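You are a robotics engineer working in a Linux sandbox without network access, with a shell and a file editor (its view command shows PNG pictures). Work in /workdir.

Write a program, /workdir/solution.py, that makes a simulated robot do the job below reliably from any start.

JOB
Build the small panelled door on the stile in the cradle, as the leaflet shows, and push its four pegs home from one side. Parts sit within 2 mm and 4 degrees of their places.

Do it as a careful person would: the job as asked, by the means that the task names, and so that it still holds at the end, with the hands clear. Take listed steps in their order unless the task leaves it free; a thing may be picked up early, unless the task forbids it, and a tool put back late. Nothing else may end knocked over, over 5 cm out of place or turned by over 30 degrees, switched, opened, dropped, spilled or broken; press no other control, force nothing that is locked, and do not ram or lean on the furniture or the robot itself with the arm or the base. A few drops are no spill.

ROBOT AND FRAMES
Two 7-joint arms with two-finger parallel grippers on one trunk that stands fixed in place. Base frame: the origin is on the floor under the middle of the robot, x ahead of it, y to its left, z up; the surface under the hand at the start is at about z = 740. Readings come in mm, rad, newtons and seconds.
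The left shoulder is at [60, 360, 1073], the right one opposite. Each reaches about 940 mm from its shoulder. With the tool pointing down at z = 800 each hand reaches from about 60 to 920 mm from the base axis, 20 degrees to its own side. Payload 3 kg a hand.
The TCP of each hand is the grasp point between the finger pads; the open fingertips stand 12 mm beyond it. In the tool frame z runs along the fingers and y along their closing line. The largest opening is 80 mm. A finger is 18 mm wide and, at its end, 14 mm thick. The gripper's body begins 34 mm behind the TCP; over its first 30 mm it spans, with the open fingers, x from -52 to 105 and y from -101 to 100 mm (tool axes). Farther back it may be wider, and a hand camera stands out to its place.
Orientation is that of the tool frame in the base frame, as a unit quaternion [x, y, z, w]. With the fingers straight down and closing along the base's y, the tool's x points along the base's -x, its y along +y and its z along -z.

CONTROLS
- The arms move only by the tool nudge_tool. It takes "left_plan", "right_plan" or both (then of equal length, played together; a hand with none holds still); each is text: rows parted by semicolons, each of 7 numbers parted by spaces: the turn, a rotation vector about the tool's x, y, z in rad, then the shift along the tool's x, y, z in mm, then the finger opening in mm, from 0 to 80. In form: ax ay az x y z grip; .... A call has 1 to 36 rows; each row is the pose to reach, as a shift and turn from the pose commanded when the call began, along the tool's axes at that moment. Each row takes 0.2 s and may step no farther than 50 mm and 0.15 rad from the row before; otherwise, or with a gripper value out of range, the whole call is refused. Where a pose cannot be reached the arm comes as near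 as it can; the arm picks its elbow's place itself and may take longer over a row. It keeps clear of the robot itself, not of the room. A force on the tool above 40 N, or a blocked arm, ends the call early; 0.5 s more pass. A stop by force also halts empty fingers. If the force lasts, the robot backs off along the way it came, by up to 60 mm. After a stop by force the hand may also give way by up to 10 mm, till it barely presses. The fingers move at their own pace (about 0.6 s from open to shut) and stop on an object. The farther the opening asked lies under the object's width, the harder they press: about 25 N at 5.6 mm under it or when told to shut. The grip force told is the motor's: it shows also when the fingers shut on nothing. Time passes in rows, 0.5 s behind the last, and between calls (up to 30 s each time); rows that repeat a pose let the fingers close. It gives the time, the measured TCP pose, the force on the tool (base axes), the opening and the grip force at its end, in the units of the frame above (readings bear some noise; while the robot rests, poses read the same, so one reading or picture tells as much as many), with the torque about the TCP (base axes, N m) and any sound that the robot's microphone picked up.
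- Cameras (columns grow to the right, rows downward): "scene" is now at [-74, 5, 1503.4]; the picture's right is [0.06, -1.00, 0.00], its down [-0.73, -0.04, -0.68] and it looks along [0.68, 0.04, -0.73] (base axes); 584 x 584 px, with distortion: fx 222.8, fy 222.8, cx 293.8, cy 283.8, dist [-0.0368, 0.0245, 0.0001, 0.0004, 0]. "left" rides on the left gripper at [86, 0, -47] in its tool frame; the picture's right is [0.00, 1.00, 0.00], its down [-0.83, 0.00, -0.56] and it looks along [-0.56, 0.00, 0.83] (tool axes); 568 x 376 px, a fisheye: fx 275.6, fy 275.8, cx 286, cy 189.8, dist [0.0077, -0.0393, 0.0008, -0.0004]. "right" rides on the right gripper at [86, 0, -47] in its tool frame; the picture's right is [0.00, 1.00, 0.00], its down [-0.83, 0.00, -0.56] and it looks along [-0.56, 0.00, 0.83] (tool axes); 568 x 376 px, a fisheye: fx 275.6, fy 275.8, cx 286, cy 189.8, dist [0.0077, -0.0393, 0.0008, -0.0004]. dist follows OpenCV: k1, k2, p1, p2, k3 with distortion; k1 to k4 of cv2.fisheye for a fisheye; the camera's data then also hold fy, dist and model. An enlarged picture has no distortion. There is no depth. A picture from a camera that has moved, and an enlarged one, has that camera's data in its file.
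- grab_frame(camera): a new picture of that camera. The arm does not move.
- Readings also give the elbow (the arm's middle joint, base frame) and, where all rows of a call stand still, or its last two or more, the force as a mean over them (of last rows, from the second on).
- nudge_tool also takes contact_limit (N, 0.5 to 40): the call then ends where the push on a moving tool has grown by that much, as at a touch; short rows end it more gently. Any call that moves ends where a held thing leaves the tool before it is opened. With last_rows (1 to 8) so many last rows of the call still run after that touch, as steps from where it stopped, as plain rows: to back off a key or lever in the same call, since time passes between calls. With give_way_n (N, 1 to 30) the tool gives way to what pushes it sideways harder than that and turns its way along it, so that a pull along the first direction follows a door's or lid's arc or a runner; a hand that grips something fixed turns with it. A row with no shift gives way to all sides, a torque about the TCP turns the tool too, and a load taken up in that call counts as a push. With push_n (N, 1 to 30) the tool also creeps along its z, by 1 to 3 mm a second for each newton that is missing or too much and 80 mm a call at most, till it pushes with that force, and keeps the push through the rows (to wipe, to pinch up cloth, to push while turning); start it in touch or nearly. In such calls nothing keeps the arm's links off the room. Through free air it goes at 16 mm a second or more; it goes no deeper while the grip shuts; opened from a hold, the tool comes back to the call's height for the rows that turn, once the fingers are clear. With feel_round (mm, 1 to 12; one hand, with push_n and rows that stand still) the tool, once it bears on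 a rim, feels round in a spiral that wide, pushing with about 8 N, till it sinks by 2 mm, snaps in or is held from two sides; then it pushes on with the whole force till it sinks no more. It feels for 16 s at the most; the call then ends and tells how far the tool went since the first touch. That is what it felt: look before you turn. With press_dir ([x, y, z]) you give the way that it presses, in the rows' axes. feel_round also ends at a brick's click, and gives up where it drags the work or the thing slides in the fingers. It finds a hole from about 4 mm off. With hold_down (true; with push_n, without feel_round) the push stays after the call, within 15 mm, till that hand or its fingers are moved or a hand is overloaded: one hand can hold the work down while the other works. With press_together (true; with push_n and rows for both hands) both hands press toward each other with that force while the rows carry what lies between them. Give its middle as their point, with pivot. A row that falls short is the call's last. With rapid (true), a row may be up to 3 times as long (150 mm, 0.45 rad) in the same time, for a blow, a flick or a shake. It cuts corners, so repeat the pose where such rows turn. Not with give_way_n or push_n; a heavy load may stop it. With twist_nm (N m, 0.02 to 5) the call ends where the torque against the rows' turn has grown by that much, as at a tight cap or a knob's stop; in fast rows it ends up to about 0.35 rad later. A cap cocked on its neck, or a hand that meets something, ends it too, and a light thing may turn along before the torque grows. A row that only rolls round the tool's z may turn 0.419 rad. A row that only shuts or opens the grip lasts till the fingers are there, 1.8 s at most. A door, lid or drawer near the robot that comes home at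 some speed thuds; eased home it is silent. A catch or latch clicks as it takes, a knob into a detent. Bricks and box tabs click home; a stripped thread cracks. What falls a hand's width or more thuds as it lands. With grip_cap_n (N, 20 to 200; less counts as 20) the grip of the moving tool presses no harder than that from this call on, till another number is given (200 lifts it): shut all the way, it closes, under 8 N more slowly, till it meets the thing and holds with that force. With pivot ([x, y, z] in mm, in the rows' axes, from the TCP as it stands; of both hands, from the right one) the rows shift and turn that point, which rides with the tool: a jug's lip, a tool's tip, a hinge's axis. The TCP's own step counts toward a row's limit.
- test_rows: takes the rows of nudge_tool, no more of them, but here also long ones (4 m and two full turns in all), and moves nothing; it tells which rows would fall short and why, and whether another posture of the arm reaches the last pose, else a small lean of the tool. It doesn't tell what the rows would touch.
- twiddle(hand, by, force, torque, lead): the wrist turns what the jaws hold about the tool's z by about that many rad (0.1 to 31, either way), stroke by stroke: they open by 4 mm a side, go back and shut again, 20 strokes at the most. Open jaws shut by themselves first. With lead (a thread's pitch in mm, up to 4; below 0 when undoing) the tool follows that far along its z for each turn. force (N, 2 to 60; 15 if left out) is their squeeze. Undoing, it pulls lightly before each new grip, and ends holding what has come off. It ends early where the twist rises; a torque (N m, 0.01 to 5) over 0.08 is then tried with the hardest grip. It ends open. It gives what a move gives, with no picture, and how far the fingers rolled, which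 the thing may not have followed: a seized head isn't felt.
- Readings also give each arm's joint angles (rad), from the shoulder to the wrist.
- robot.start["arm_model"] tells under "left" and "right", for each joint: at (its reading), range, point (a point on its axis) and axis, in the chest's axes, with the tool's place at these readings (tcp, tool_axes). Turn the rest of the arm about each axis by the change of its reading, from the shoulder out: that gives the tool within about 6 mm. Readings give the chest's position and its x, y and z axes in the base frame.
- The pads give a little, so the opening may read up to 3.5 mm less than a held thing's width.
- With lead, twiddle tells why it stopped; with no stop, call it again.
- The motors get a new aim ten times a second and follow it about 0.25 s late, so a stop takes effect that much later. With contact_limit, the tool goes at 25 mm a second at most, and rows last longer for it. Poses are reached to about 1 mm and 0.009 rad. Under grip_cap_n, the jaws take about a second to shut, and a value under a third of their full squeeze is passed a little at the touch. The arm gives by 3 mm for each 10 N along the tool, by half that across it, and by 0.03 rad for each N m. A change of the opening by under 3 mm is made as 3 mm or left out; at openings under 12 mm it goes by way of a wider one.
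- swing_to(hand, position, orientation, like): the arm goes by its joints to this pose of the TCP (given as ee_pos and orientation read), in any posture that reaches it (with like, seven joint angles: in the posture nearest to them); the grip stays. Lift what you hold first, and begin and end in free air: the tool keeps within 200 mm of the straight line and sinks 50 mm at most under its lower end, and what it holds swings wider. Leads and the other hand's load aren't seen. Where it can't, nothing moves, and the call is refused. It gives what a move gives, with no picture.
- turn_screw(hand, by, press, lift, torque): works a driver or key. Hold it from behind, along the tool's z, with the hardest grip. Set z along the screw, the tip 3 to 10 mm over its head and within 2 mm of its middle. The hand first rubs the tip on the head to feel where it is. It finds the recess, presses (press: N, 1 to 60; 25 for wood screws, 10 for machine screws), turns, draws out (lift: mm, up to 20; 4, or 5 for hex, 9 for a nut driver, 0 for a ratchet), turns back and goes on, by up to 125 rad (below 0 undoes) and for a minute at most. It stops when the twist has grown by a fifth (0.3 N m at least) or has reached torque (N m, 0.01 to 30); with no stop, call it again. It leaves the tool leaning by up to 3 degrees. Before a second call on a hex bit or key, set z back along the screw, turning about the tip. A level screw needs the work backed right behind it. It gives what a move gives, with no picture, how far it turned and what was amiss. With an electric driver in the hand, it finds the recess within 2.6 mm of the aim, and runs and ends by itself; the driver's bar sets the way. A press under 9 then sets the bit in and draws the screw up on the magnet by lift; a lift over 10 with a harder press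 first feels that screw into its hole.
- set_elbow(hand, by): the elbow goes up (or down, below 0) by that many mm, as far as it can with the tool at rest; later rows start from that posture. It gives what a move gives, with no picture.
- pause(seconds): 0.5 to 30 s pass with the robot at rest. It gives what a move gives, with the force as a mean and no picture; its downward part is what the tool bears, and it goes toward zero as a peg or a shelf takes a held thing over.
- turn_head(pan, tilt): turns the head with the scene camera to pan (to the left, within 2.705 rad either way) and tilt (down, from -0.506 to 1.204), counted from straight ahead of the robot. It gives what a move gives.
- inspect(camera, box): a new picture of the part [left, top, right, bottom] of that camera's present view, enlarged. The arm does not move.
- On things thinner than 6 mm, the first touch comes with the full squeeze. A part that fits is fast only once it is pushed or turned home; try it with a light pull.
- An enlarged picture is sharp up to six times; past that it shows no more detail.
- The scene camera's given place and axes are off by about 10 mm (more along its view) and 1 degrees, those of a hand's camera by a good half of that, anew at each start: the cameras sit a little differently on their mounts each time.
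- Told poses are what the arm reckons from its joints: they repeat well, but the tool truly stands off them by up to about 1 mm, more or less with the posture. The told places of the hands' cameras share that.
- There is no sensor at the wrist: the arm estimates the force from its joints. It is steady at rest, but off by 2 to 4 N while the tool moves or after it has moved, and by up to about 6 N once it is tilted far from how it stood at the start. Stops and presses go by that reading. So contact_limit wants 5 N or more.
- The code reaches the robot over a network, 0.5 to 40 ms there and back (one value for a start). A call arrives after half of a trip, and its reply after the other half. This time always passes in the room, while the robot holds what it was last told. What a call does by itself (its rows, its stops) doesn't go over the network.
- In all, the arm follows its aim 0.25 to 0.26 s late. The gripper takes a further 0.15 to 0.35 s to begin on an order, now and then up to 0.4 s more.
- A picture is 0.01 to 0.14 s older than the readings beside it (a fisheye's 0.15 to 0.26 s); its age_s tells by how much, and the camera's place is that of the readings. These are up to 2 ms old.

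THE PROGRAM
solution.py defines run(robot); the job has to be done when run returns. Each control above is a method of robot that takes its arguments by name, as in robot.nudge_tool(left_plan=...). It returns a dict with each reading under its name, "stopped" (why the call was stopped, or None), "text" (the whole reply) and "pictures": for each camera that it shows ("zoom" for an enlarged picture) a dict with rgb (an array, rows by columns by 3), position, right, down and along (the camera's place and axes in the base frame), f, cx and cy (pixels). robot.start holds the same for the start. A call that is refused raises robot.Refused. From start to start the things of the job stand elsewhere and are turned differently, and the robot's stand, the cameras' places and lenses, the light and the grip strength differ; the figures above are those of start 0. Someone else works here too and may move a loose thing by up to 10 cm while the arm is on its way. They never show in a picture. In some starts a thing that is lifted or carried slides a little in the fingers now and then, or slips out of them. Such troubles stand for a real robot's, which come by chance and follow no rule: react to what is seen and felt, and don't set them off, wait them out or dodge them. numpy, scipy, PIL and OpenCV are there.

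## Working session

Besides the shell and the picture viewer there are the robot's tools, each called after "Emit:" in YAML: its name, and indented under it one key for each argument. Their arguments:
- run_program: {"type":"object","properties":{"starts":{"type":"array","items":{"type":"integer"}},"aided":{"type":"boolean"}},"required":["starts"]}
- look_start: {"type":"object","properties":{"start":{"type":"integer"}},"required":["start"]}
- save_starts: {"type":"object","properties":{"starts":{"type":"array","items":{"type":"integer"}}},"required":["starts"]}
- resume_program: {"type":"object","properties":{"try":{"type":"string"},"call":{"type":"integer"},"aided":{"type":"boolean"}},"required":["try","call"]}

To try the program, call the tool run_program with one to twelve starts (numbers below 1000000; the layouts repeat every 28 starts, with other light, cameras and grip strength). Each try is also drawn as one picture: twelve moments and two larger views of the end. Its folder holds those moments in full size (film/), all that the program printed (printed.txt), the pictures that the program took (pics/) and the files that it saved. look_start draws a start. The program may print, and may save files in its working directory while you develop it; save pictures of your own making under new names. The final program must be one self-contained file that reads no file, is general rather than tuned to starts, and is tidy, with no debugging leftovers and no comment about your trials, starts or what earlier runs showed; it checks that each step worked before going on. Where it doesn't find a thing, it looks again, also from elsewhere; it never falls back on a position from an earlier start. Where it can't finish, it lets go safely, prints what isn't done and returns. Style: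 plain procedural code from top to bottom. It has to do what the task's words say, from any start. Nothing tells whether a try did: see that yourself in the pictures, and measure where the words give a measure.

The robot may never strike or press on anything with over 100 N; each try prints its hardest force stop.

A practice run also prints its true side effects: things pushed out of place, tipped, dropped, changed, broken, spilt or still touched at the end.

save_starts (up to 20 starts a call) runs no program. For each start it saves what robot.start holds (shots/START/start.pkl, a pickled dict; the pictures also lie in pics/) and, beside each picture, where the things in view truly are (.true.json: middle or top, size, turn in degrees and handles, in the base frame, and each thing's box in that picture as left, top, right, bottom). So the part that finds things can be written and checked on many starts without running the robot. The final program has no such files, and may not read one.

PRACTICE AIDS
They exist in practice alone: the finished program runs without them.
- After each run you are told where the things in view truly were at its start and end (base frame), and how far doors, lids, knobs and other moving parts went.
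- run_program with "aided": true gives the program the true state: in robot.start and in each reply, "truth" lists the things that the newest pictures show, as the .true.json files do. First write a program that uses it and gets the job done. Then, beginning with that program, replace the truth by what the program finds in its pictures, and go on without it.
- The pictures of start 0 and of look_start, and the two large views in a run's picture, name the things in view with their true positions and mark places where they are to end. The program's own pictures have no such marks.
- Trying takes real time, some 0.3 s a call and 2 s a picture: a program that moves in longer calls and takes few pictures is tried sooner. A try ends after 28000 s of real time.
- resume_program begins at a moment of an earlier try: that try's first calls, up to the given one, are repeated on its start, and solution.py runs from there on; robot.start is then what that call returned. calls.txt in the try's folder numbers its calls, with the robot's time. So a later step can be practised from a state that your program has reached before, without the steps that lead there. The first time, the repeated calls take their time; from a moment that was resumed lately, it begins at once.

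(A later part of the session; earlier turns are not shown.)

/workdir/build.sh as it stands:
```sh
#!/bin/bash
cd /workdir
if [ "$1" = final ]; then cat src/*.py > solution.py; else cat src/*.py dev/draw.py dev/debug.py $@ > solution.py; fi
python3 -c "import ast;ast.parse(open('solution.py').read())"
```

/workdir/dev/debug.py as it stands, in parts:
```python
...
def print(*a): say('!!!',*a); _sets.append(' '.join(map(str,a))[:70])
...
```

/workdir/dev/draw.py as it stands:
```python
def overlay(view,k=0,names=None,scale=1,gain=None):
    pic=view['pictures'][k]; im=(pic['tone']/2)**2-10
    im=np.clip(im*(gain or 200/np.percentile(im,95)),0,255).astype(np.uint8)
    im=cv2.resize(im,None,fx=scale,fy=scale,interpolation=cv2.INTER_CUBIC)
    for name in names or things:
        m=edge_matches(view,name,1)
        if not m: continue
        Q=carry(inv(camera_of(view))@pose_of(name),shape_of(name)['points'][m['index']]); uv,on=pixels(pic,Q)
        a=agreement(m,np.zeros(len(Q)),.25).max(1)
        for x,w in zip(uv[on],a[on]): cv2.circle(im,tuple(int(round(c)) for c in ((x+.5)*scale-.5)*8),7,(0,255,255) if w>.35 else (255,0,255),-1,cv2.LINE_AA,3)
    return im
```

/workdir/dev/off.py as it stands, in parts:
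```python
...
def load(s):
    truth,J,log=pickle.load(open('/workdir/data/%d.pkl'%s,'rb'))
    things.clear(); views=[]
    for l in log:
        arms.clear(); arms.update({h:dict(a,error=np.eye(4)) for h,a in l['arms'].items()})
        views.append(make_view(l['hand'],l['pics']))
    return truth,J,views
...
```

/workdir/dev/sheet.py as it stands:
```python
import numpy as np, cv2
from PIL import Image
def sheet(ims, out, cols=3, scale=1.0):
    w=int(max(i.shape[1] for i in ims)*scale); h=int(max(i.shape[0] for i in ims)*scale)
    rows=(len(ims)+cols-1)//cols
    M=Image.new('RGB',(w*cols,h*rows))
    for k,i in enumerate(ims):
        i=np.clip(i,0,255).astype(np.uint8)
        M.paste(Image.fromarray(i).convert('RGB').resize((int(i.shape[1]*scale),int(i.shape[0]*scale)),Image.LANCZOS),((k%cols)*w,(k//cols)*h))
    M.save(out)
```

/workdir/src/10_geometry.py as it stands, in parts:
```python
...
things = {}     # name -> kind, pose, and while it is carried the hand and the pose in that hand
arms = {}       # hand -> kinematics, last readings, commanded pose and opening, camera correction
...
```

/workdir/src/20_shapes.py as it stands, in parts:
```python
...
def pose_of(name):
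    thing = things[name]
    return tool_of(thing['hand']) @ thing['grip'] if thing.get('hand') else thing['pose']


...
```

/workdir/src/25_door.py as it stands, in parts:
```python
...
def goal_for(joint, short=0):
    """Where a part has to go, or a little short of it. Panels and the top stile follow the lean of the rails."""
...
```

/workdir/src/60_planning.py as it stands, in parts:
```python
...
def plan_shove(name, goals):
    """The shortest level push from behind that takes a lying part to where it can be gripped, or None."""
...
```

```bash
cd /workdir; for f in $(grep -l "slipped out" runs/*/log.txt runs/*/printed.txt 2>/dev/null | sed 's/\/[a-z]*.txt//' | sort -u); do L=$f/log.txt; [ -f $L ] || L=$f/printed.txt; echo "== $f"; grep -B4 -A2 "slipped out" $L | grep -v "votes\|--- step" | cut -c1-150 | head -14; done; grep -l "built and pegged" runs/*/printed.txt | wc -l
```

```text
== runs/009_start6
[ 106  85]    short left stopped (left hand): the held thing left the tool; the commanded pose is now the measured one [ -85.73   83.23 -120.19   -4.6
the left arm stopped on its way: stopped (left hand): the held thing left the tool; the commanded pose is now the measured one
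[ 109  88]  refit v3 rail 2 score 0.32 n [130] moved [-0.57 -0.4   2.46 -1.89 -1.35  1.53] at [ 640.12 -217.41  923.39] slack [0.77]
the rail 2 slipped out of the jaws
[ 148 123]  pick_out rail 2 0.49 [ 718.32 -273.28  768.87]
== runs/016_start2
[ 150  76]  refit v1 rail 2 score 0.88 n [277] moved [ 0.3  -0.27 -0.3   0.02  0.34  0.  ] at [798.9 215.9 762.2] gap None
[ 156  79]  gap left 39.2 F [-0.3 -1.1  1.8]
[ 160  80]    TEXT stopped in row 13 (left hand): the held thing left the tool; the commanded pose is now the measured one
[ 160  80]    short left [-0.15 -0.1  -0.5   0.22 -0.06  0.04] F [-0.1  0.5  0.4]
the rail 2 slipped out of the jaws
[ 208 112]  pick_out rail 2 0.73 [799.07 216.09 762.59]
== runs/016_start3
[ 420 214]    TEXT stopped (left hand): the held thing left the tool; the commanded pose is now the measured one
the left arm stopped on its way: stopped (left hand): the held thing left the tool; the commanded pose is now the measured one
[ 421 215]  gap left 0.0 F [ 0.6 -3.9  2.3]
the rail 3 slipped out of the jaws
[ 467 246]  pick_out rail 3 0.73 [757.75 215.17 791.06]
== runs/017_start6
[ 234 121] take rail 1 end rail left w 40.0 skew 0 tcp in part [9. 0. 0.] z [ 0. -0. -1.] from None
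[ 241 129]  refit v6 rail 1 score 0.84 n [304] moved [-0.2  0.1 -0.1  0.  -0.2 -0.3] at [805.  291.4 763.5] views [0.67] [0.3]
[ 248 133]  gap left 39.3
[ 250 134]    TEXT nudge_tool stopped in row 11 (left hand): the held thing left the tool; the commanded pose is now the measured one
[ 252 137] !!! the rail 1 slipped out of the jaws
[ 288 166]  pick_out rail 1 0.74 [785.14 291.4  763.58]
== runs/019_start12
[ 405 238]    TEXT swing_to stopped (left hand): the held thing left the tool; the commanded pose is now the measured one
[ 405 238] !!! the left arm stopped on its way: stopped (left hand): the held thing left the tool; the commanded pose is now the measured one
[ 406 239]  gap left 0.0
[ 406 239] !!! the rail 3 slipped out of the jaws
[ 441 270]  pick_out rail 3 0.83 [818.91 222.55 772.63]
== runs/021_start9
[  86 100]    TEXT swing_to stopped (right hand): the held thing left the tool; the commanded pose is now the measured one
[  86 100] !!! the left arm stopped on its way: stopped (right hand): the held thing left the tool; the commanded pose is now the measured one
[  87 101]  gap left 0.0
[  87 101] !!! the rail 3 slipped out of the jaws
[  88 102]  gap right 0.0
[  88 102] !!! the rail 2 slipped out of the jaws
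[ 122 137]  pick_out rail 2 0.76 [748.29 151.59 795.57]
--
[ 217 197] !!! the left arm stopped on its way: stopped (right hand): the held thing left the tool; the commanded pose is now the measured one
[ 219 198]  gap left 39.5
[ 220 199]  gap right 0.0
[ 220 199] !!! the rail 2 slipped out of the jaws
[ 221 200]  gap left 39.5
== runs/045_start21
[ 770 428] take far panel panel right w 14.0 skew 12 tcp in part [ 0. -8. 32.] z [ 0. -0. -1.] from None
[ 775 434]  refit v34 far panel score 0.74 n [407] moved [-0.3 -0.2  0.6  0.  -0.1 -0.1] at [ 895.2 -311.5  811.9] views [0.63] [1.]
[ 786 438]  gap right 16.2
[ 789 440]    TEXT nudge_tool stopped in row 4 (right hand): the held thing left the tool; the commanded pose is now the measured one
[ 791 441] !!! the far panel slipped out of the jaws
[ 842 470]  pick_out far panel 0.59 [ 895.36 -311.05  811.76]
--
[1061 583]    TEXT swing_to stopped (right hand): the held thing left the tool; the commanded pose is now the measured one
[1061 583] !!! the right arm stopped on its way: stopped (right hand): the held thing left the tool; the commanded pose is now the measured one
[1063 584]  gap right 0.0
[1063 584] !!! the top stile slipped out of the jaws
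[1117 616]  pick_out top stile 0.84 [625.57 160.95 762.73]
== runs/045_start26
[ 230  88]    TEXT swing_to stopped (left hand): the held thing left the tool; the commanded pose is now the measured one
[ 230  88] !!! the left arm stopped on its way: stopped (left hand): the held thing left the tool; the commanded pose is now the measured one
[ 231  89]  gap left 0.0
[ 231  89] !!! the rail 1 slipped out of the jaws
[ 297 120]  pick_out rail 1 0.77 [865.29 148.37 762.82]
== runs/045_start27
[ 511 191]  push right asked 8.0 went 1.4 limit 8 False F [-1.8  0.4  0.8]
[ 518 196]  refit v11 rail 3 score 0.86 n [286] moved [-2.8 -5.  -3.2 -0.7 -0.   5.4] at [ 528.4 -295.2  753.7] views [0.72] [0.5]
[ 519 197]  gap left 0.0
[ 519 197] !!! the rail 2 slipped out of the jaws
[ 575 229]  pick_out rail 2 0.42 
26
```

Emit:
resume_program:
  try: "047_start27"
  call: 293

```text
start 27: the program ran to its end; ended at 479 s after 47 calls; force stops 0; side effects: panel door rail1 is still touched; panel door mid is still touched; picture: runs/050_start27/film.png
truly, at the start (base frame, mm): end rail middle [773.0, 323.0, 785.0], turned 1.0 degrees; end rail middle [837.0, 265.0, 763.0], turned 14.0 degrees; middle rail middle [794.0, 344.0, 763.0], turned -24.0 degrees; raised panel middle [820.0, -310.0, 812.0], turned -90.0 degrees; raised panel middle [895.0, -310.0, 812.0], turned -90.0 degrees; grooved stile middle [672.0, -10.0, 772.0], turned -90.0 degrees; door peg middle [723.0, -255.0, 792.0], turned -90.0 degrees; door peg middle [723.0, -295.0, 792.0], turned -90.0 degrees; door peg middle [723.0, -335.0, 792.0], turned -90.0 degrees; door peg middle [723.0, -375.0, 792.0], turned -90.0 degrees; grooved stile middle [790.0, -20.0, 796.0], turned -90.0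 degrees; door jig board middle [790.0, -20.0, 772.0], turned -90.0 degrees
truly, at the end (base frame, mm): end rail middle [525.0, 339.0, 751.0], turned -120.0 degrees; end rail middle [595.0, -18.0, 959.0], turned 178.0 degrees; middle rail middle [624.0, 11.0, 843.0], turned -174.0 degrees; raised panel middle [820.0, -310.0, 812.0], turned -90.0 degrees; raised panel middle [895.0, -310.0, 812.0], turned -90.0 degrees; grooved stile middle [672.0, -10.0, 772.0], turned -90.0 degrees; door peg middle [723.0, -255.0, 792.0], turned -90.0 degrees; grooved stile middle [790.0, -20.0, 796.0], turned -90.0 degrees; door jig board middle [790.0, -20.0, 772.0], turned -90.0 degrees
fitted 0 proud [] [" in lever_apart\n    raise KeyError('stop')\nKeyError: 'stop'\n"] 1
```

```bash
cd /workdir; grep "lever forces" runs/050_start27/log.txt; cat > dev/t20.py <<'E'
exec(open('/workdir/dev/off.py').read())
t,a=pickle.load(open('/workdir/runs/047_start27/state_955.pkl','rb')); things.update(t); arms.update(a)
print(plan_shove('top stile',[goal_for('top stile',0)]))
things.clear(); t,a=pickle.load(open('/workdir/runs/045_start53/state_274.pkl','rb')); things.update(t); arms.update(a)
print(plan_shove('rail 3',[goal_for('left end rail',0),goal_for('right end rail',0)]))
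E
python3 dev/t20.py; ./build.sh && echo built; cp -r src keep/src_051
```

```text
[ 258 314]  lever forces [2, 3, 6, 9, 12, 16, 17, 20, 19, 6, 1, 3] gaps [25.6, 25.8]
{'hand': 'right', 'posture': array([ 0.24,  0.87,  0.27,  1.54, -1.05,  0.44,  1.25]), 'tool': array([[ -0.87,  -0.02,   0.5 , 740.34],
       [ -0.02,   1.  ,   0.01,  -9.69],
       [ -0.5 ,   0.  ,  -0.87, 784.12],
       [  0.  ,   0.  ,   0.  ,   1.  ]]), 'way': array([-0., -0., -1.]), 'stroke': array([-36.99,  -0.68,  -0.  ])}
{'hand': 'left', 'posture': array([ 0.15,  0.94,  0.23,  1.28, -0.23,  0.95, -1.14]), 'tool': array([[ -0.01,   1.  ,   0.  , 772.  ],
       [  1.  ,   0.01,   0.  , 131.4 ],
       [  0.  ,   0.  ,  -1.  , 781.32],
       [  0.  ,   0.  ,   0.  ,   1.  ]]), 'way': array([-0., -0., -1.]), 'stroke': array([-1.3 , 96.99, -0.  ])}
built
```

Emit:
run_program:
  starts: [55,56,57,58,59,60,61,62,63,64,65,70]

```text
start 55: the program ran to its end; ended at 2054 s after 1398 calls; force stops 0; side effects: none; picture: runs/051_start55/film.png
truly, at the start (base frame, mm): end rail middle [773.0, 323.0, 785.0], turned 1.0 degrees; end rail middle [837.0, 265.0, 763.0], turned 14.0 degrees; middle rail middle [794.0, 344.0, 763.0], turned -24.0 degrees; raised panel middle [820.0, -310.0, 812.0], turned -90.0 degrees; raised panel middle [895.0, -310.0, 812.0], turned -90.0 degrees; grooved stile middle [672.0, -10.0, 772.0], turned -90.0 degrees; door peg middle [723.0, -255.0, 792.0], turned -90.0 degrees; door peg middle [723.0, -295.0, 792.0], turned -90.0 degrees; door peg middle [723.0, -335.0, 792.0], turned -90.0 degrees; door peg middle [723.0, -375.0, 792.0], turned -90.0 degrees; grooved stile middle [790.0, -20.0, 796.0], turned -90.0 degrees; ash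 egg cup middle [478.0, 830.0, 761.0], turned -90.0 degrees; walnut egg cup middle [435.0, 900.0, 761.0], turned -90.0 degrees; cherry egg cup middle [520.0, 900.0, 761.0], turned -90.0 degrees
truly, at the end (base frame, mm): end rail middle [790.0, -146.0, 868.0], turned 90.0 degrees; end rail middle [790.0, 106.0, 868.0], turned -90.0 degrees; middle rail middle [790.0, -20.0, 868.0], turned 90.0 degrees; raised panel middle [790.0, -83.0, 868.0], turned -90.0 degrees; raised panel middle [790.0, 42.0, 868.0], turned 90.0 degrees; grooved stile middle [885.0, -16.0, 763.0], turned 95.0 degrees; door peg middle [723.0, -255.0, 792.0], turned -90.0 degrees; door peg middle [723.0, -295.0, 792.0], turned -90.0 degrees; door peg middle [723.0, -335.0, 792.0], turned -90.0 degrees; door peg middle [723.0, -375.0, 792.0], turned -90.0 degrees; grooved stile middle [790.0, -20.0, 796.0], turned -90.0 degrees
fitted 5 proud [0.3, 0.7, 0.3, 0.3, 0.1] ['the jaws did not close on the top stile', 'the top stile has moved', 'the jaws did not close on the top stile', 'the jaws did not close on the top stile', 'the jaws did not close on the top stile', 'not in place: top stile, lower left peg, lower right peg, upper left p'] 10

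start 56: the program ran to its end; ended at 829 s after 737 calls; force stops 0; side effects: none; picture: runs/051_start56/film.png
truly, at the start (base frame, mm): end rail middle [745.0, 291.0, 805.0], turned 106.0 degrees; end rail middle [743.0, 408.0, 763.0], turned 54.0 degrees; middle rail middle [718.0, 248.0, 795.0], turned -82.0 degrees; raised panel middle [820.0, -310.0, 812.0], turned -90.0 degrees; raised panel middle [895.0, -310.0, 812.0], turned -90.0 degrees; grooved stile middle [672.0, -10.0, 772.0], turned -90.0 degrees; door peg middle [723.0, -255.0, 792.0], turned -90.0 degrees; door peg middle [723.0, -295.0, 792.0], turned -90.0 degrees; door peg middle [723.0, -335.0, 792.0], turned -90.0 degrees; door peg middle [723.0, -375.0, 792.0], turned -90.0 degrees; grooved stile middle [790.0, -20.0, 796.0], turned -90.0 degrees
truly, at the end (base frame, mm): end rail middle [790.0, -146.0, 868.0], turned 90.0 degrees; end rail middle [791.0, 106.0, 868.0], turned -90.0 degrees; middle rail middle [790.0, -21.0, 868.0], turned -90.0 degrees; raised panel middle [790.0, -84.0, 868.0], turned -90.0 degrees; raised panel middle [790.0, 42.0, 868.0], turned 90.0 degrees; grooved stile middle [791.0, -20.0, 940.0], turned 90.0 degrees; door peg middle [783.0, 106.0, 801.0], turned -88.0 degrees; door peg middle [782.0, -146.0, 801.0], turned -89.0 degrees; door peg middle [783.0, -146.0, 935.0], turned -88.0 degrees; door peg middle [783.0, 106.0, 935.0], turned -90.0 degrees; grooved stile middle [790.0, -20.0, 796.0], turned -90.0 degrees
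fitted 10 proud [0.6, 0.4, 0.3, 0.2, 0.6, 0.7, 0.5, 0.0, 0.0, 0.1] ['the door is built and pegged'] 1

start 57: the program ran to its end; ended at 782 s after 706 calls; force stops 0; side effects: none; picture: runs/051_start57/film.png
truly, at the start (base frame, mm): end rail middle [801.0, 447.0, 763.0], turned 62.0 degrees; end rail middle [806.0, 330.0, 763.0], turned -33.0 degrees; middle rail middle [714.0, 361.0, 795.0], turned -66.0 degrees; raised panel middle [820.0, -260.0, 812.0], turned -90.0 degrees; raised panel middle [895.0, -260.0, 812.0], turned -90.0 degrees; grooved stile middle [672.0, 40.0, 772.0], turned -90.0 degrees; door peg middle [723.0, -205.0, 792.0], turned -90.0 degrees; door peg middle [723.0, -245.0, 792.0], turned -90.0 degrees; door peg middle [723.0, -285.0, 792.0], turned -90.0 degrees; door peg middle [723.0, -325.0, 792.0], turned -90.0 degrees; grooved stile middle [790.0, 30.0, 796.0], turned -90.0 degrees
truly, at the end (base frame, mm): end rail middle [791.0, 156.0, 868.0], turned -90.0 degrees; end rail middle [790.0, -96.0, 868.0], turned 90.0 degrees; middle rail middle [791.0, 30.0, 868.0], turned -90.0 degrees; raised panel middle [790.0, 93.0, 868.0], turned 90.0 degrees; raised panel middle [791.0, -33.0, 868.0], turned -90.0 degrees; grooved stile middle [791.0, 30.0, 940.0], turned -90.0 degrees; door peg middle [782.0, -96.0, 801.0], turned -92.0 degrees; door peg middle [783.0, 156.0, 801.0], turned -87.0 degrees; door peg middle [782.0, -96.0, 935.0], turned -88.0 degrees; door peg middle [783.0, 155.0, 935.0], turned -88.0 degrees; grooved stile middle [790.0, 30.0, 796.0], turned -90.0 degrees
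fitted 10 proud [0.5, 0.4, 0.4, 0.6, 0.4, 0.5, 0.6, 0.0, 0.0, 0.2] ['the door is built and pegged'] 1

start 58: the program ran to its end; ended at 848 s after 720 calls; force stops 0; side effects: none; picture: runs/051_start58/film.png
truly, at the start (base frame, mm): end rail middle [740.0, 420.0, 760.0], turned 97.0 degrees; end rail middle [823.0, 357.0, 763.0], turned 122.0 degrees; middle rail middle [799.0, 216.0, 763.0], turned -40.0 degrees; raised panel middle [820.0, -310.0, 812.0], turned -90.0 degrees; raised panel middle [895.0, -310.0, 812.0], turned -90.0 degrees; grooved stile middle [672.0, -10.0, 772.0], turned -90.0 degrees; door peg middle [723.0, -255.0, 792.0], turned -90.0 degrees; door peg middle [723.0, -295.0, 792.0], turned -90.0 degrees; door peg middle [723.0, -335.0, 792.0], turned -90.0 degrees; door peg middle [723.0, -375.0, 792.0], turned -90.0 degrees; grooved stile middle [790.0, -20.0, 796.0], turned -90.0 degrees
truly, at the end (base frame, mm): end rail middle [790.0, 105.0, 868.0], turned -90.0 degrees; end rail middle [791.0, -147.0, 868.0], turned 90.0 degrees; middle rail middle [790.0, -21.0, 868.0], turned -90.0 degrees; raised panel middle [790.0, -84.0, 868.0], turned -90.0 degrees; raised panel middle [791.0, 42.0, 868.0], turned 90.0 degrees; grooved stile middle [790.0, -21.0, 940.0], turned 90.0 degrees; door peg middle [782.0, 106.0, 801.0], turned -89.0 degrees; door peg middle [782.0, -146.0, 801.0], turned -90.0 degrees; door peg middle [783.0, -146.0, 935.0], turned -90.0 degrees; door peg middle [782.0, 106.0, 935.0], turned -88.0 degrees; grooved stile middle [790.0, -21.0, 796.0], turned -90.0 degrees
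fitted 10 proud [0.5, 0.6, 0.3, 0.4, 0.5, 0.5, 0.9, 0.0, 0.7, 0.0] ['the rail 2 is not where it was', 'the door is built and pegged'] 2

start 59: the program ran to its end; ended at 465 s after 344 calls; force stops 0; side effects: none; picture: runs/051_start59/film.png
truly, at the start (base frame, mm): end rail middle [832.0, 176.0, 763.0], turned -62.0 degrees; end rail middle [648.0, 413.0, 760.0], turned -121.0 degrees; middle rail middle [846.0, 282.0, 763.0], turned 87.0 degrees; raised panel middle [820.0, -360.0, 812.0], turned -90.0 degrees; raised panel middle [895.0, -360.0, 812.0], turned -90.0 degrees; grooved stile middle [672.0, -60.0, 772.0], turned -90.0 degrees; door peg middle [723.0, -305.0, 792.0], turned -90.0 degrees; door peg middle [723.0, -345.0, 792.0], turned -90.0 degrees; door peg middle [723.0, -385.0, 792.0], turned -90.0 degrees; door peg middle [723.0, -425.0, 792.0], turned -90.0 degrees; grooved stile middle [790.0, -70.0, 796.0], turned -90.0 degrees
truly, at the end (base frame, mm): end rail middle [931.0, -32.0, 763.0], turned -16.0 degrees; end rail middle [790.0, -196.0, 868.0], turned 90.0 degrees; middle rail middle [790.0, -70.0, 868.0], turned -90.0 degrees; raised panel middle [820.0, -360.0, 812.0], turned -90.0 degrees; raised panel middle [895.0, -360.0, 812.0], turned -90.0 degrees; grooved stile middle [672.0, -60.0, 772.0], turned -90.0 degrees; door peg middle [723.0, -305.0, 792.0], turned -90.0 degrees; door peg middle [723.0, -345.0, 792.0], turned -90.0 degrees; door peg middle [723.0, -385.0, 792.0], turned -90.0 degrees; door peg middle [723.0, -425.0, 792.0], turned -90.0 degrees; grooved stile middle [790.0, -70.0, 796.0], turned -90.0 degrees
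fitted 2 proud [0.2, 0.0] ['the rail 1 slipped out of the jaws', 'there is no grip on the end rail', 'there is no grip on the end rail', 'there is no grip on the end rail', 'there is no grip on the end rail', 'not in place: left end rail, left panel, right panel, top stile, lower'] 7

start 60: the program ran to its end; ended at 854 s after 738 calls; force stops 0; side effects: none; picture: runs/051_start60/film.png
truly, at the start (base frame, mm): end rail middle [829.0, 360.0, 763.0], turned 43.0 degrees; end rail middle [763.0, 166.0, 775.0], turned 151.0 degrees; middle rail middle [804.0, 303.0, 763.0], turned 27.0 degrees; raised panel middle [820.0, -310.0, 812.0], turned -90.0 degrees; raised panel middle [895.0, -310.0, 812.0], turned -90.0 degrees; grooved stile middle [672.0, -10.0, 772.0], turned -90.0 degrees; door peg middle [723.0, -255.0, 792.0], turned -90.0 degrees; door peg middle [723.0, -295.0, 792.0], turned -90.0 degrees; door peg middle [723.0, -335.0, 792.0], turned -90.0 degrees; door peg middle [723.0, -375.0, 792.0], turned -90.0 degrees; grooved stile middle [790.0, -21.0, 796.0], turned -90.0 degrees; door jig board middle [790.0, -20.0, 772.0], turned -90.0 degrees
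truly, at the end (base frame, mm): end rail middle [790.0, -146.0, 868.0], turned 90.0 degrees; end rail middle [790.0, 106.0, 868.0], turned -90.0 degrees; middle rail middle [790.0, -21.0, 868.0], turned 90.0 degrees; raised panel middle [791.0, -83.0, 868.0], turned -90.0 degrees; raised panel middle [791.0, 42.0, 868.0], turned 90.0 degrees; grooved stile middle [791.0, -20.0, 940.0], turned 90.0 degrees; door peg middle [782.0, 106.0, 801.0], turned -88.0 degrees; door peg middle [782.0, -147.0, 801.0], turned -90.0 degrees; door peg middle [783.0, -147.0, 935.0], turned -87.0 degrees; door peg middle [782.0, 105.0, 935.0], turned -85.0 degrees; grooved stile middle [790.0, -20.0, 796.0], turned -90.0 degrees
fitted 10 proud [0.6, 0.3, 0.5, 0.5, 0.2, 0.8, 1.0, 0.1, 0.0, 0.0] ['the door is built and pegged'] 1

start 61: the program ran to its end; ended at 797 s after 720 calls; force stops 0; side effects: none; picture: runs/051_start61/film.png
truly, at the start (base frame, mm): end rail middle [716.0, 333.0, 795.0], turned 89.0 degrees; end rail middle [789.0, 516.0, 762.0], turned -122.0 degrees; middle rail middle [704.0, 406.0, 792.0], turned -90.0 degrees; raised panel middle [820.0, -210.0, 812.0], turned -90.0 degrees; raised panel middle [895.0, -210.0, 812.0], turned -90.0 degrees; grooved stile middle [672.0, 90.0, 772.0], turned -90.0 degrees; door peg middle [723.0, -155.0, 792.0], turned -90.0 degrees; door peg middle [723.0, -195.0, 792.0], turned -90.0 degrees; door peg middle [723.0, -235.0, 792.0], turned -90.0 degrees; door peg middle [723.0, -275.0, 792.0], turned -90.0 degrees; grooved stile middle [790.0, 80.0, 796.0], turned -90.0 degrees
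truly, at the end (base frame, mm): end rail middle [790.0, -46.0, 868.0], turned 90.0 degrees; end rail middle [790.0, 206.0, 868.0], turned -90.0 degrees; middle rail middle [790.0, 80.0, 868.0], turned -90.0 degrees; raised panel middle [790.0, 17.0, 868.0], turned -90.0 degrees; raised panel middle [790.0, 142.0, 868.0], turned 90.0 degrees; grooved stile middle [790.0, 80.0, 940.0], turned -90.0 degrees; door peg middle [782.0, -46.0, 801.0], turned -92.0 degrees; door peg middle [783.0, 206.0, 801.0], turned -90.0 degrees; door peg middle [782.0, 205.0, 935.0], turned -87.0 degrees; door peg middle [782.0, -47.0, 935.0], turned -88.0 degrees; grooved stile middle [790.0, 80.0, 796.0], turned -90.0 degrees
fitted 10 proud [0.6, 1.6, 0.3, 0.6, 0.3, 0.6, 0.1, 0.2, 0.6, 0.2] ['the near panel has slid in the jaws', 'the door is built and pegged'] 2

start 62: the program ran to its end; ended at 795 s after 709 calls; force stops 0; side effects: none; picture: runs/051_start62/film.png
truly, at the start (base frame, mm): end rail middle [805.0, 291.0, 763.0], turned -180.0 degrees; end rail middle [873.0, 110.0, 763.0], turned 92.0 degrees; middle rail middle [717.0, 155.0, 795.0], turned 96.0 degrees; raised panel middle [820.0, -410.0, 812.0], turned -90.0 degrees; raised panel middle [895.0, -410.0, 812.0], turned -90.0 degrees; grooved stile middle [672.0, -110.0, 772.0], turned -90.0 degrees; door peg middle [723.0, -355.0, 792.0], turned -90.0 degrees; door peg middle [723.0, -395.0, 792.0], turned -90.0 degrees; door peg middle [723.0, -435.0, 792.0], turned -90.0 degrees; door peg middle [723.0, -475.0, 792.0], turned -90.0 degrees; grooved stile middle [790.0, -120.0, 796.0], turned -90.0 degrees
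truly, at the end (base frame, mm): end rail middle [790.0, -247.0, 868.0], turned 90.0 degrees; end rail middle [790.0, 5.0, 868.0], turned -90.0 degrees; middle rail middle [790.0, -120.0, 868.0], turned -90.0 degrees; raised panel middle [790.0, -184.0, 868.0], turned -90.0 degrees; raised panel middle [790.0, -57.0, 868.0], turned 90.0 degrees; grooved stile middle [790.0, -120.0, 940.0], turned 90.0 degrees; door peg middle [783.0, -247.0, 935.0], turned -88.0 degrees; door peg middle [782.0, 6.0, 935.0], turned -87.0 degrees; door peg middle [782.0, -247.0, 801.0], turned -92.0 degrees; door peg middle [782.0, 6.0, 801.0], turned -90.0 degrees; grooved stile middle [790.0, -120.0, 796.0], turned -90.0 degrees
fitted 10 proud [0.6, 0.3, 0.2, 0.4, 0.7, 0.5, 0.6, 0.0, 0.0, 0.0] ['the door is built and pegged'] 1

start 63: the program ran to its end; ended at 849 s after 744 calls; force stops 0; side effects: none; picture: runs/051_start63/film.png
truly, at the start (base frame, mm): end rail middle [760.0, 440.0, 793.0], turned 124.0 degrees; end rail middle [852.0, 361.0, 763.0], turned 6.0 degrees; middle rail middle [794.0, 429.0, 763.0], turned 13.0 degrees; raised panel middle [820.0, -210.0, 812.0], turned -90.0 degrees; raised panel middle [895.0, -210.0, 812.0], turned -90.0 degrees; grooved stile middle [672.0, 90.0, 772.0], turned -90.0 degrees; door peg middle [723.0, -155.0, 792.0], turned -90.0 degrees; door peg middle [723.0, -195.0, 792.0], turned -90.0 degrees; door peg middle [723.0, -235.0, 792.0], turned -90.0 degrees; door peg middle [723.0, -275.0, 792.0], turned -90.0 degrees; grooved stile middle [790.0, 80.0, 796.0], turned -90.0 degrees
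truly, at the end (base frame, mm): end rail middle [790.0, 205.0, 868.0], turned -90.0 degrees; end rail middle [791.0, -47.0, 868.0], turned 90.0 degrees; middle rail middle [790.0, 79.0, 868.0], turned 90.0 degrees; raised panel middle [790.0, 15.0, 868.0], turned -90.0 degrees; raised panel middle [791.0, 142.0, 868.0], turned 90.0 degrees; grooved stile middle [791.0, 79.0, 940.0], turned -90.0 degrees; door peg middle [782.0, -47.0, 801.0], turned -92.0 degrees; door peg middle [783.0, 205.0, 801.0], turned -88.0 degrees; door peg middle [782.0, 205.0, 935.0], turned -85.0 degrees; door peg middle [783.0, -47.0, 935.0], turned -88.0 degrees; grooved stile middle [790.0, 79.0, 796.0], turned -90.0 degrees
fitted 10 proud [0.6, 1.5, 0.3, 0.8, 0.6, 1.0, 0.1, 0.1, 0.5, 0.8] ['the door is built and pegged'] 1

start 64: the program ran to its end; ended at 936 s after 813 calls; force stops 0; side effects: none; picture: runs/051_start64/film.png
truly, at the start (base frame, mm): end rail middle [837.0, 444.0, 763.0], turned -112.0 degrees; end rail middle [776.0, 320.0, 783.0], turned -10.0 degrees; middle rail middle [828.0, 316.0, 763.0], turned -65.0 degrees; raised panel middle [820.0, -210.0, 812.0], turned -90.0 degrees; raised panel middle [895.0, -210.0, 812.0], turned -90.0 degrees; grooved stile middle [672.0, 90.0, 772.0], turned -90.0 degrees; door peg middle [723.0, -155.0, 792.0], turned -90.0 degrees; door peg middle [723.0, -195.0, 792.0], turned -90.0 degrees; door peg middle [723.0, -235.0, 792.0], turned -90.0 degrees; door peg middle [723.0, -275.0, 792.0], turned -90.0 degrees; grooved stile middle [790.0, 80.0, 796.0], turned -90.0 degrees
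truly, at the end (base frame, mm): end rail middle [790.0, -47.0, 868.0], turned 90.0 degrees; end rail middle [791.0, 205.0, 868.0], turned -90.0 degrees; middle rail middle [790.0, 79.0, 868.0], turned 90.0 degrees; raised panel middle [790.0, 16.0, 868.0], turned -90.0 degrees; raised panel middle [790.0, 142.0, 868.0], turned 90.0 degrees; grooved stile middle [791.0, 79.0, 940.0], turned -90.0 degrees; door peg middle [782.0, -47.0, 801.0], turned -90.0 degrees; door peg middle [782.0, 205.0, 801.0], turned -88.0 degrees; door peg middle [782.0, -47.0, 935.0], turned -88.0 degrees; door peg middle [783.0, 206.0, 935.0], turned -88.0 degrees; grooved stile middle [790.0, 79.0, 796.0], turned -90.0 degrees
fitted 10 proud [0.6, 0.7, 0.4, 0.2, 0.1, 0.5, 0.4, 0.3, 0.7, 0.7] ['the hand met something on its way to the rail 3', 'the rail 3 is not where it was', 'the door is built and pegged'] 3

start 65: the program ran to its end; ended at 925 s after 795 calls; force stops 0; side effects: none; picture: runs/051_start65/film.png
truly, at the start (base frame, mm): end rail middle [844.0, 324.0, 763.0], turned -166.0 degrees; end rail middle [752.0, 423.0, 759.0], turned 102.0 degrees; middle rail middle [793.0, 263.0, 763.0], turned -17.0 degrees; raised panel middle [820.0, -310.0, 812.0], turned -90.0 degrees; raised panel middle [895.0, -310.0, 812.0], turned -90.0 degrees; grooved stile middle [672.0, -10.0, 772.0], turned -90.0 degrees; door peg middle [723.0, -255.0, 792.0], turned -90.0 degrees; door peg middle [723.0, -295.0, 792.0], turned -90.0 degrees; door peg middle [723.0, -335.0, 792.0], turned -90.0 degrees; door peg middle [723.0, -375.0, 792.0], turned -90.0 degrees; grooved stile middle [790.0, -20.0, 796.0], turned -90.0 degrees; door jig board middle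 [790.0, -20.0, 772.0], turned -90.0 degrees
truly, at the end (base frame, mm): end rail middle [791.0, -147.0, 868.0], turned 90.0 degrees; end rail middle [790.0, 105.0, 868.0], turned -90.0 degrees; middle rail middle [790.0, -21.0, 868.0], turned -90.0 degrees; raised panel middle [791.0, -84.0, 868.0], turned -90.0 degrees; raised panel middle [790.0, 42.0, 868.0], turned 90.0 degrees; grooved stile middle [791.0, -21.0, 940.0], turned 90.0 degrees; door peg middle [782.0, 105.0, 801.0], turned -85.0 degrees; door peg middle [783.0, -146.0, 801.0], turned -90.0 degrees; door peg middle [783.0, 105.0, 935.0], turned -88.0 degrees; door peg middle [783.0, -147.0, 935.0], turned -88.0 degrees; grooved stile middle [790.0, -20.0, 796.0], turned -90.0 degrees
fitted 10 proud [0.6, 0.2, 0.2, 0.7, 0.7, 0.4, 0.3, 0.0, 0.0, 0.9] ['the rail 2 sticks to another rail', 'the far panel has moved', 'the door is built and pegged'] 3

start 70: the program ran to its end; ended at 925 s after 820 calls; force stops 0; side effects: none; picture: runs/051_start70/film.png
truly, at the start (base frame, mm): end rail middle [814.0, 297.0, 780.0], turned -44.0 degrees; end rail middle [730.0, 210.0, 836.0], turned -90.0 degrees; middle rail middle [779.0, 282.0, 763.0], turned -177.0 degrees; raised panel middle [820.0, -310.0, 812.0], turned -90.0 degrees; raised panel middle [895.0, -310.0, 812.0], turned -90.0 degrees; grooved stile middle [672.0, -10.0, 772.0], turned -90.0 degrees; door peg middle [723.0, -255.0, 792.0], turned -90.0 degrees; door peg middle [723.0, -295.0, 792.0], turned -90.0 degrees; door peg middle [723.0, -335.0, 792.0], turned -90.0 degrees; door peg middle [723.0, -375.0, 792.0], turned -90.0 degrees; grooved stile middle [790.0, -20.0, 796.0], turned -90.0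 degrees
truly, at the end (base frame, mm): end rail middle [790.0, -146.0, 868.0], turned 90.0 degrees; end rail middle [790.0, 106.0, 868.0], turned -90.0 degrees; middle rail middle [790.0, -20.0, 868.0], turned 90.0 degrees; raised panel middle [790.0, -83.0, 868.0], turned -90.0 degrees; raised panel middle [790.0, 43.0, 868.0], turned 90.0 degrees; grooved stile middle [791.0, -20.0, 940.0], turned 90.0 degrees; door peg middle [782.0, 106.0, 801.0], turned -86.0 degrees; door peg middle [782.0, -146.0, 801.0], turned -89.0 degrees; door peg middle [783.0, 106.0, 935.0], turned -87.0 degrees; door peg middle [783.0, -146.0, 935.0], turned -88.0 degrees; grooved stile middle [790.0, -20.0, 796.0], turned -90.0 degrees
fitted 10 proud [0.4, 0.4, 0.7, 0.9, 0.0, 0.6, 0.2, 0.0, 0.0, 0.0] ['the rail 2 had to make room', 'the door is built and pegged'] 2
```

```bash
cd /workdir; grep -n -B12 -A3 "slipped out" runs/051_start59/log.txt | grep -v "votes\|--- step" | cut -c1-200; echo; grep -n '!!!\|TEXT\|lever' runs/051_start55/log.txt | cut -c1-170; grep -n "top stile" runs/051_start55/log.txt | cut -c1-200 | head -60
```

```text
19-[ 419 120] SEATED rail 2 middle rail [0.21 0.29 0.08] jig [789.75 -69.93 740.32  -0.02]
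21-[ 422 122] take rail 1 end rail left w 40.0 skew 0 tcp in part [-9.  0. 40.] z [ 0. -0. -1.] from None
22-[ 430 130]  refit v6 rail 1 score 0.90 n [300] moved [ 0.2 -0.  -0.2  0.   0.1 -0.2] at [832.1 176.2 763.3] views [0.7] [0.2]
23-[ 437 134]  gap left 39.4
24-[ 447 138]  refit v7 rail 1 score 0.86 n [240] moved [-0.1 -0.1  0.1 -0.  -0.2  0.1] at [831.7 176.4 822.8] views [0.49] [0.3] gap 39.4
26-[ 455 142]    TEXT swing_to heard: thud
27-[ 455 142]    TEXT swing_to stopped (left hand): the held thing left the tool; the commanded pose is now the measured one
28-[ 455 142] !!! the left arm stopped on its way: stopped (left hand): the held thing left the tool; the commanded pose is now the measured one
30-[ 455 143]  gap left 0.0
31:[ 455 143] !!! the rail 1 slipped out of the jaws
33-[ 524 176]  pick_out rail 1 0.76 [931.46 -31.11 763.36]

23:[ 391 111] !!! the rail 2 sticks to another rail
33:[ 498 142]  lever forces [3, 5, 9, 12, 14, 20, 23, 26, 28, 28, 11, 4, 2] gaps [25.5, 25.5]
119:[1193 503]    TEXT swing_to heard: thud
120:[1193 503]    TEXT swing_to stopped (right hand): the held thing left the tool; the commanded pose is now the measured one
121:[1193 503] !!! the right arm stopped on its way: stopped (right hand): the held thing left the tool; the commanded pose is now the measured one
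124:[1196 504] !!! the top stile slipped out of the jaws
140:[2219 935] !!! not found: top stile
160:[3145 1347] !!! the jaws did not close on the top stile
164:[3153 1356] !!! the top stile has moved
169:[3164 1369] !!! the jaws did not close on the top stile
174:[3176 1383] !!! the jaws did not close on the top stile
179:[3189 1395] !!! the jaws did not close on the top stile
180:[3192 1398] !!! not in place: top stile, lower left peg, lower right peg, upper left peg, upper right peg
115:[1162 483] take top stile stile right w 22.0 skew 0 tcp in part [  0.    25.78 -10.9 ] z [-0.   -0.26 -0.97] from None
116:[1169 490]  refit v42 top stile score 0.85 n [196] moved [0.2 0.6 0.1 0.  0.  0. ] at [672.2 -10.1 772.2] views [0.63] [0.7]
118:[1184 498]  refit v43 top stile score 0.84 n [119] moved [ 0.1  3.1 21.3 -0.2  0.3 -0.3] at [672.   -7.1 810.6] views [0.55] [0.4] gap 21.1
124:[1196 504] !!! the top stile slipped out of the jaws
126:[1270 535]  pick_out top stile 0.40 
127:[1355 565]  pick_out top stile 0.35 
128:[1433 596]  pick_out top stile 0.50 
129:[1513 626]  pick_out top stile 0.35 
130:[1584 656]  pick_out top stile 0.51 
131:[1652 687]  pick_out top stile 0.47 
132:[1722 719]  pick_out top stile 0.46 
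133:[1796 751]  pick_out top stile 0.37 
134:[1868 781]  pick_out top stile 0.40 
135:[1938 812]  pick_out top stile 0.43 
136:[2012 842]  pick_out top stile 0.47 
137:[2081 872]  pick_out top stile 0.45 
138:[2149 903]  pick_out top stile 0.52 
139:[2219 935]  pick_out top stile 0.40 
140:[2219 935] !!! not found: top stile
142:[2293 967]  pick_out top stile 0.38 
143:[2360 997]  pick_out top stile 0.34 
144:[2429 1028]  pick_out top stile 0.48 
145:[2498 1058]  pick_out top stile 0.41 
146:[2571 1088]  pick_out top stile 0.48 
147:[2638 1119]  pick_out top stile 0.51 
148:[2706 1151]  pick_out top stile 0.44 
149:[2775 1183]  pick_out top stile 0.38 
150:[2845 1213]  pick_out top stile 0.34 
151:[2912 1244]  pick_out top stile 0.50 
152:[2981 1274]  pick_out top stile 0.46 
153:[3049 1304]  pick_out top stile 0.52 
154:[3123 1335]  pick_out top stile 0.54 [571.61 182.81 762.81]
157:[3123 1335] take top stile stile left w 40.0 skew 0 tcp in part [ -7. -25.   0.] z [ 0.38 -0.01 -0.93] from None
158:[3141 1342]  refit v44 top stile score 0.76 n [221] moved [-4.  -0.4  4.2 -0.1 -0.1  0.9] at [573.9 182.5 768.4] views [0.65] [0.5]
160:[3145 1347] !!! the jaws did not close on the top stile
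162:[3145 1347] take top stile stile left w 40.0 skew 0 tcp in part [-6.6 26.5  0. ] z [ 0.33 -0.49 -0.8 ] from None
163:[3153 1356]  refit v45 top stile score 0.80 n [197] moved [-6.3 -1.2  1.9  0.  -0.8 -0.3] at [573.3 181.3 774.9] views [0.66] [0.3]
164:[3153 1356] !!! the top stile has moved
166:[3153 1356] take top stile stile left w 40.0 skew 0 tcp in part [ -6.6 -26.5   0. ] z [ 0.34  0.5  -0.79] from None
167:[3160 1364]  refit v46 top stile score 0.80 n [200] moved [-2.3 -0.   0.2 -0.   0.7 -0.2] at [572.5 181.2 777.1] views [0.62] [0.9]
169:[3164 1369] !!! the jaws did not close on the top stile
171:[3164 1369] take top stile stile left w 40.0 skew 0 tcp in part [-6.6 26.5  0. ] z [ 0.33 -0.5  -0.8 ] from None
172:[3172 1378]  refit v47 top stile score 0.79 n [205] moved [-0.8  0.5  0.1 -0.  -0.7  0.2] at [572.3 181.7 777.9] views [0.64] [0.4]
174:[3176 1383] !!! the jaws did not close on the top stile
176:[3177 1383] take top stile stile left w 40.0 skew 0 tcp in part [-6.9  25.78  0.  ] z [ 0.38 -0.26 -0.89] from None
177:[3184 1390]  refit v48 top stile score 0.80 n [221] moved [ 2.7  1.1  0.4 -0.1  1.9  0.1] at [573.8 182.8 775.7] views [0.62] [2.3]
179:[3189 1395] !!! the jaws did not close on the top stile
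180:[3192 1398] !!! not in place: top stile, lower left peg, lower right peg, upper left peg, upper right peg
```

```bash
cd /workdir; sed -n 134,143p runs/051_start59/calls.txt | cut -c1-200; sed -n 493,504p runs/051_start55/calls.txt | cut -c1-200; cat > /tmp/t.py <<'E'
exec(open('/workdir/dev/off.py').read())
for f,n in (('051_start59/state_142','rail 1'),('051_start55/state_503','top stile'),('045_start21/state_583','top stile'),('045_start26/state_88','rail 1')):
    things.clear(); t,a=pickle.load(open('/workdir/runs/%s.pkl'%f,'rb')); things.update(t); arms.update(a)
    h=things[n]['hand']; print(f,'part at',pose_of(n)[:3,3],'tool z',arms[h]['pose'][:3,2],'jig',pose_of('jig')[:3,3])
E
python3 /tmp/t.py; ls runs/051_start55/pics | awk -F_ '$1>504 && $1<570' | grep png | tr '\n' ' '
```

```text
134 159.4 s nudge_tool
135 162.6 s nudge_tool
136 163.6 s pause
137 163.7 s inspect
138 163.7 s inspect
139 166.0 s swing_to
140 167.5 s swing_to
141 168.8 s swing_to
142 170.0 s swing_to
143 171.2 s nudge_tool
493 624.5 s nudge_tool
494 625.6 s nudge_tool
495 628.8 s nudge_tool
496 629.8 s pause
497 629.8 s inspect
498 629.9 s inspect
499 632.3 s swing_to
500 633.6 s swing_to
501 635.0 s swing_to
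502 636.5 s swing_to
503 638.1 s swing_to
504 639.2 s nudge_tool
051_start59/state_142 part at [ 875.42  -23.18 1040.93] tool z [ 0.84  0.42 -0.35] jig [789.8  -69.88 740.33]
051_start55/state_503 part at [ 791.27  -14.26 1024.39] tool z [ 0.04  0.27 -0.96] jig [790.12 -20.95 740.2 ]
045_start21/state_583 part at [ 626.53  126.86 1055.39] tool z [ 0.16  0.06 -0.99] jig [790.57 -21.83 739.55]
045_start26/state_88 part at [874.59 187.98 942.88] tool z [ 0.78  0.59 -0.21] jig [789.47 -20.17 739.65]
505_zoom.png 506_zoom.png 507_zoom.png 517_zoom.png 518_zoom.png 519_zoom.png 521_zoom.png 522_zoom.png 523_zoom.png 532_zoom.png 533_zoom.png 541_zoom.png 542_zoom.png 552_zoom.png 553_zoom.png 554_zoom.png 555_zoom.png 556_zoom.png 559_zoom.png 560_zoom.png 561_zoom.png 562_zoom.png 563_zoom.png 567_zoom.png 568_zoom.png 569_zoom.png 
```

```bash
cd /workdir; sed -n 100,236p src/55_finding.py
```

```text
    uv, on = pixels(picture, Q)
    uv = np.int32(uv + .5) * on[..., None]
    angle = np.arctan2(Q[..., 2] * D[..., 0] - Q[..., 0] * D[..., 2], Q[..., 1] * D[..., 2] - Q[..., 2] * D[..., 1])
    return edge_map(picture)[np.int32(np.rint(angle * 12 / np.pi)) % 12, uv[..., 1], uv[..., 0]] * on / np.float32(255), on


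def straight_edges(views, centre, radius, shortest):
    """Pairs of points: straight edges above the bench that several views agree on, best first."""
    heights = BENCH + grid(*[np.r_[0:100:2., 100:180:3.]] * 2)
    rise, low = np.ptp(heights, axis=1), heights.max(1) < BENCH + 100
    found = []
    for view in views:
        C, picture = camera_of(view), view['pictures'][0]
        grey = np.uint8(cv2.normalize(picture['tone'][..., 0], None, 0, 255, cv2.NORM_MINMAX))
        lines = cv2.createLineSegmentDetector(cv2.LSD_REFINE_STD, .8, .6, 1.2).detect(grey)[0]
        for line in () if lines is None else lines.reshape(-1, 2, 2):
            rays = np.c_[(line - picture['centre']) / picture['f'], [1, 1]] @ C[:3, :3].T
            ends = C[:3, 3] + rays * ((heights - C[2, 3]) / np.minimum(rays[:, 2], -.01))[..., None]
            length = norm(ends[:, 1] - ends[:, 0], axis=1)
            ends = ends[(length > shortest) & (length < 10 * shortest) & (low | (length < 1.6 * rise))
                        & (norm(ends.mean(1)[:, :2] - centre[:2], axis=1) < radius)]
            if len(ends):
                ways = ends[:, 1:] - ends[:, :1]
                points = ends[:, :1] + ways * np.linspace(0, 1, 9)[:, None]
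                votes = np.mean([edge_votes(other, points, ways)[0].mean(1) for other in views if other is not view], 0)
                a, b = ends[votes.argmax()]
                found.append((votes.max() * min(norm(b - a), 80) ** .5 * min(a[2] + b[2] - 2 * BENCH, 28), np.array([a, b])))
    return [ends for _, ends in sorted(found, key=lambda f: -f[0])]


def likeness(views, shape, poses, count):
    """A quick measure of how well the shape at each pose suits the pictures."""
    some = np.random.default_rng(0).permutation(len(shape['points']))[:count]
    points, ways = carry(poses, shape['points'][some]), shape['ways'][some] @ flip(poses[:, :3, :3])
    total, number = 0, 0
    for view in views:
        eye = rotate(flip(poses[:, :3, :3]), camera_of(view)[:3, 3] - poses[:, :3, 3])
        shown = FACING[id(shape)][:, some][(eye @ AROUND.T).argmax(1)]
        total = total + (edge_votes(view, points, ways)[0] * shown).sum(1)
        number = number + shown.sum(1)
    return total / np.maximum(number, 1) - (carry(poses, shape['corners'])[..., 2].min(1) < BENCH - 4)


AROUND = unit(np.random.default_rng(0).normal(size=(160, 3)))
FACING = {id(shape): np.array([facing(shape, 400 * way) for way in AROUND]) for kind, shape in SHAPES.items() if kind != 'jig'}


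def poses_along(ends, shape):
    """Poses of a shape that lay one of the long edges of its main block on the given edge."""
    half, way = shape['boxes'][0, 1], unit(ends[1] - ends[0])
    side = unit(np.cross((.01, .02, 1), way))
    axes = np.roll(np.eye(3), half.argmax() + 1, axis=1)
    play = max(0, half.max() - norm(ends[1] - ends[0]) / 2) + 3
    rolls = frame(np.c_[side, np.cross(way, side), way], ends.mean(0)) @ spin(Z, np.arange(0, 360, 12))
    corners = frame(p=grid([(axes @ half)[0]], (axes @ half)[1] * np.array([-1, 1]), np.arange(-play, play + 1, 3.5)))
    return (rolls[:, None] @ corners @ frame(axes)).reshape(-1, 4, 4)


def depth_inside(points, boxes):
    return -box_gap(np.concatenate([points, 0 * points[..., :1]], -1), boxes)


def clashes(shape, poses, boxes):
    """Whether more than a corner of the shape would lie inside the boxes."""
    return (depth_inside(carry(poses, .8 * shape['skin'][::3])[..., None, :], boxes) > 1).mean(-1) > .13


def same_place(A, B, mm):
    return min(norm(carry(A @ S, 20 * np.eye(3)) - carry(B, 20 * np.eye(3)), axis=1).max() for S in HALF_TURNS) < mm


def over_board(points):
    return (abs(carry(inv(pose_of('jig')), points)[..., :2]) < (170, 430)).all(-1)


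def guess_peg(views, centre, radius):
    """Rough poses of a peg that lies on the board or the bench: at the spots that are redder than what is round them."""
    span = np.arange(-radius, radius, 3.)
    points = grid(span + centre[0], span + centre[1], [BENCH + 6.5])
    points[:, 2] += 12 * over_board(points)
    green, _, shown = np.swapaxes([tints(view, points, standing()) for view in views], 0, 1)
    red = np.where(shown.sum(0) > 1, (1 - shown - green).min(0), -.04).reshape(len(span), -1)
    spots = cv2.blur(cv2.morphologyEx(np.float32(red), cv2.MORPH_TOPHAT, np.ones((7, 7))), (3, 3))
    poses = (frame(p=points[np.argsort(-spots.ravel())[:60]])[:, None] @ spin(Z, np.arange(0, 360, 12))).reshape(-1, 4, 4)
    return list(poses[np.argsort(-likeness(views, SHAPES['peg'], poses, 1000))[:100]])


def guess_poses(views, shape, centre, radius):
    """Rough poses at which a part of this shape may lie, best first."""
    if shape is SHAPES['peg']:
        return guess_peg(views, centre, radius)
    boxes, tried, found = obstacles(), [], []
    for ends in straight_edges(views, centre, radius, .4 * shape['boxes'][0, 1].max()):
        known = depth_inside(ends[:, None], boxes).min() > -2.5
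        if known or len(tried) > 60 or any(norm(np.cross(ends - a, unit(b - a)), axis=1).max() < 1.5 for a, b in tried):
            continue
        tried.append(ends)
        poses = poses_along(ends, shape)
        poses = poses[np.argsort(-likeness(views, shape, poses, 90))[:30]]
        scores = likeness(views, shape, poses, 500) * wooden(views, shape, poses) - clashes(shape, poses, boxes)
        found.append((scores.max(), poses[scores.argmax()]))
    return [T for score, T in sorted(found, key=lambda f: -f[0]) if score > .15]


def pick_out(views, name, kind, guesses, needed):
    """Fits a part from the first few guesses that are free of known things and keeps the best; tells how well it suits."""
    shape, boxes, tried, found = SHAPES[kind], obstacles(), [], [(0, None)]
    for T in guesses:
        if len(tried) > (5 if max(f[0] for f in found) > needed else 20):
            break
        if not clashes(shape, T, boxes) and not any(same_place(T, t, 5) for t in tried):
            tried.append(T)
            step = climb(lambda tries, _: likeness(views, shape, T @ twist(tries), 300), spread_of(2.5, 4), 6, 120)
            things[name] = dict(kind=kind, pose=T @ twist(step))
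            search(views, [name], 3, 4)
            search(views, [name], 1.5, 2)
            adjust(views, [[name]], [], slack=None)
            votes, thing = support(views, name), things.pop(name)
            likely = wooden(views, shape, thing['pose'][None])[0] * (not clashes(shape, thing['pose'], boxes))
            found.append((likely * votes.sum() / (len(votes) + 100), thing))
    score, thing = max(found, key=lambda f: f[0])
    if score > needed:
        things[name] = thing
    return score


def rail_evidence(views, name):
    """Votes for a middle rail, for an end rail, and for an end rail with its groove the other way."""
    thing, votes = things[name], []
    for kind, S in (('middle rail', np.eye(4)), ('end rail', np.eye(4)), ('end rail', spin(Z, 180))):
        key = 'grip' if thing.get('hand') else 'pose'
        things[name] = {**thing, 'kind': kind, key: thing[key] @ S}
        votes.append((support(views, name) - .45).sum())
    things[name] = thing
    return np.array(votes)
```

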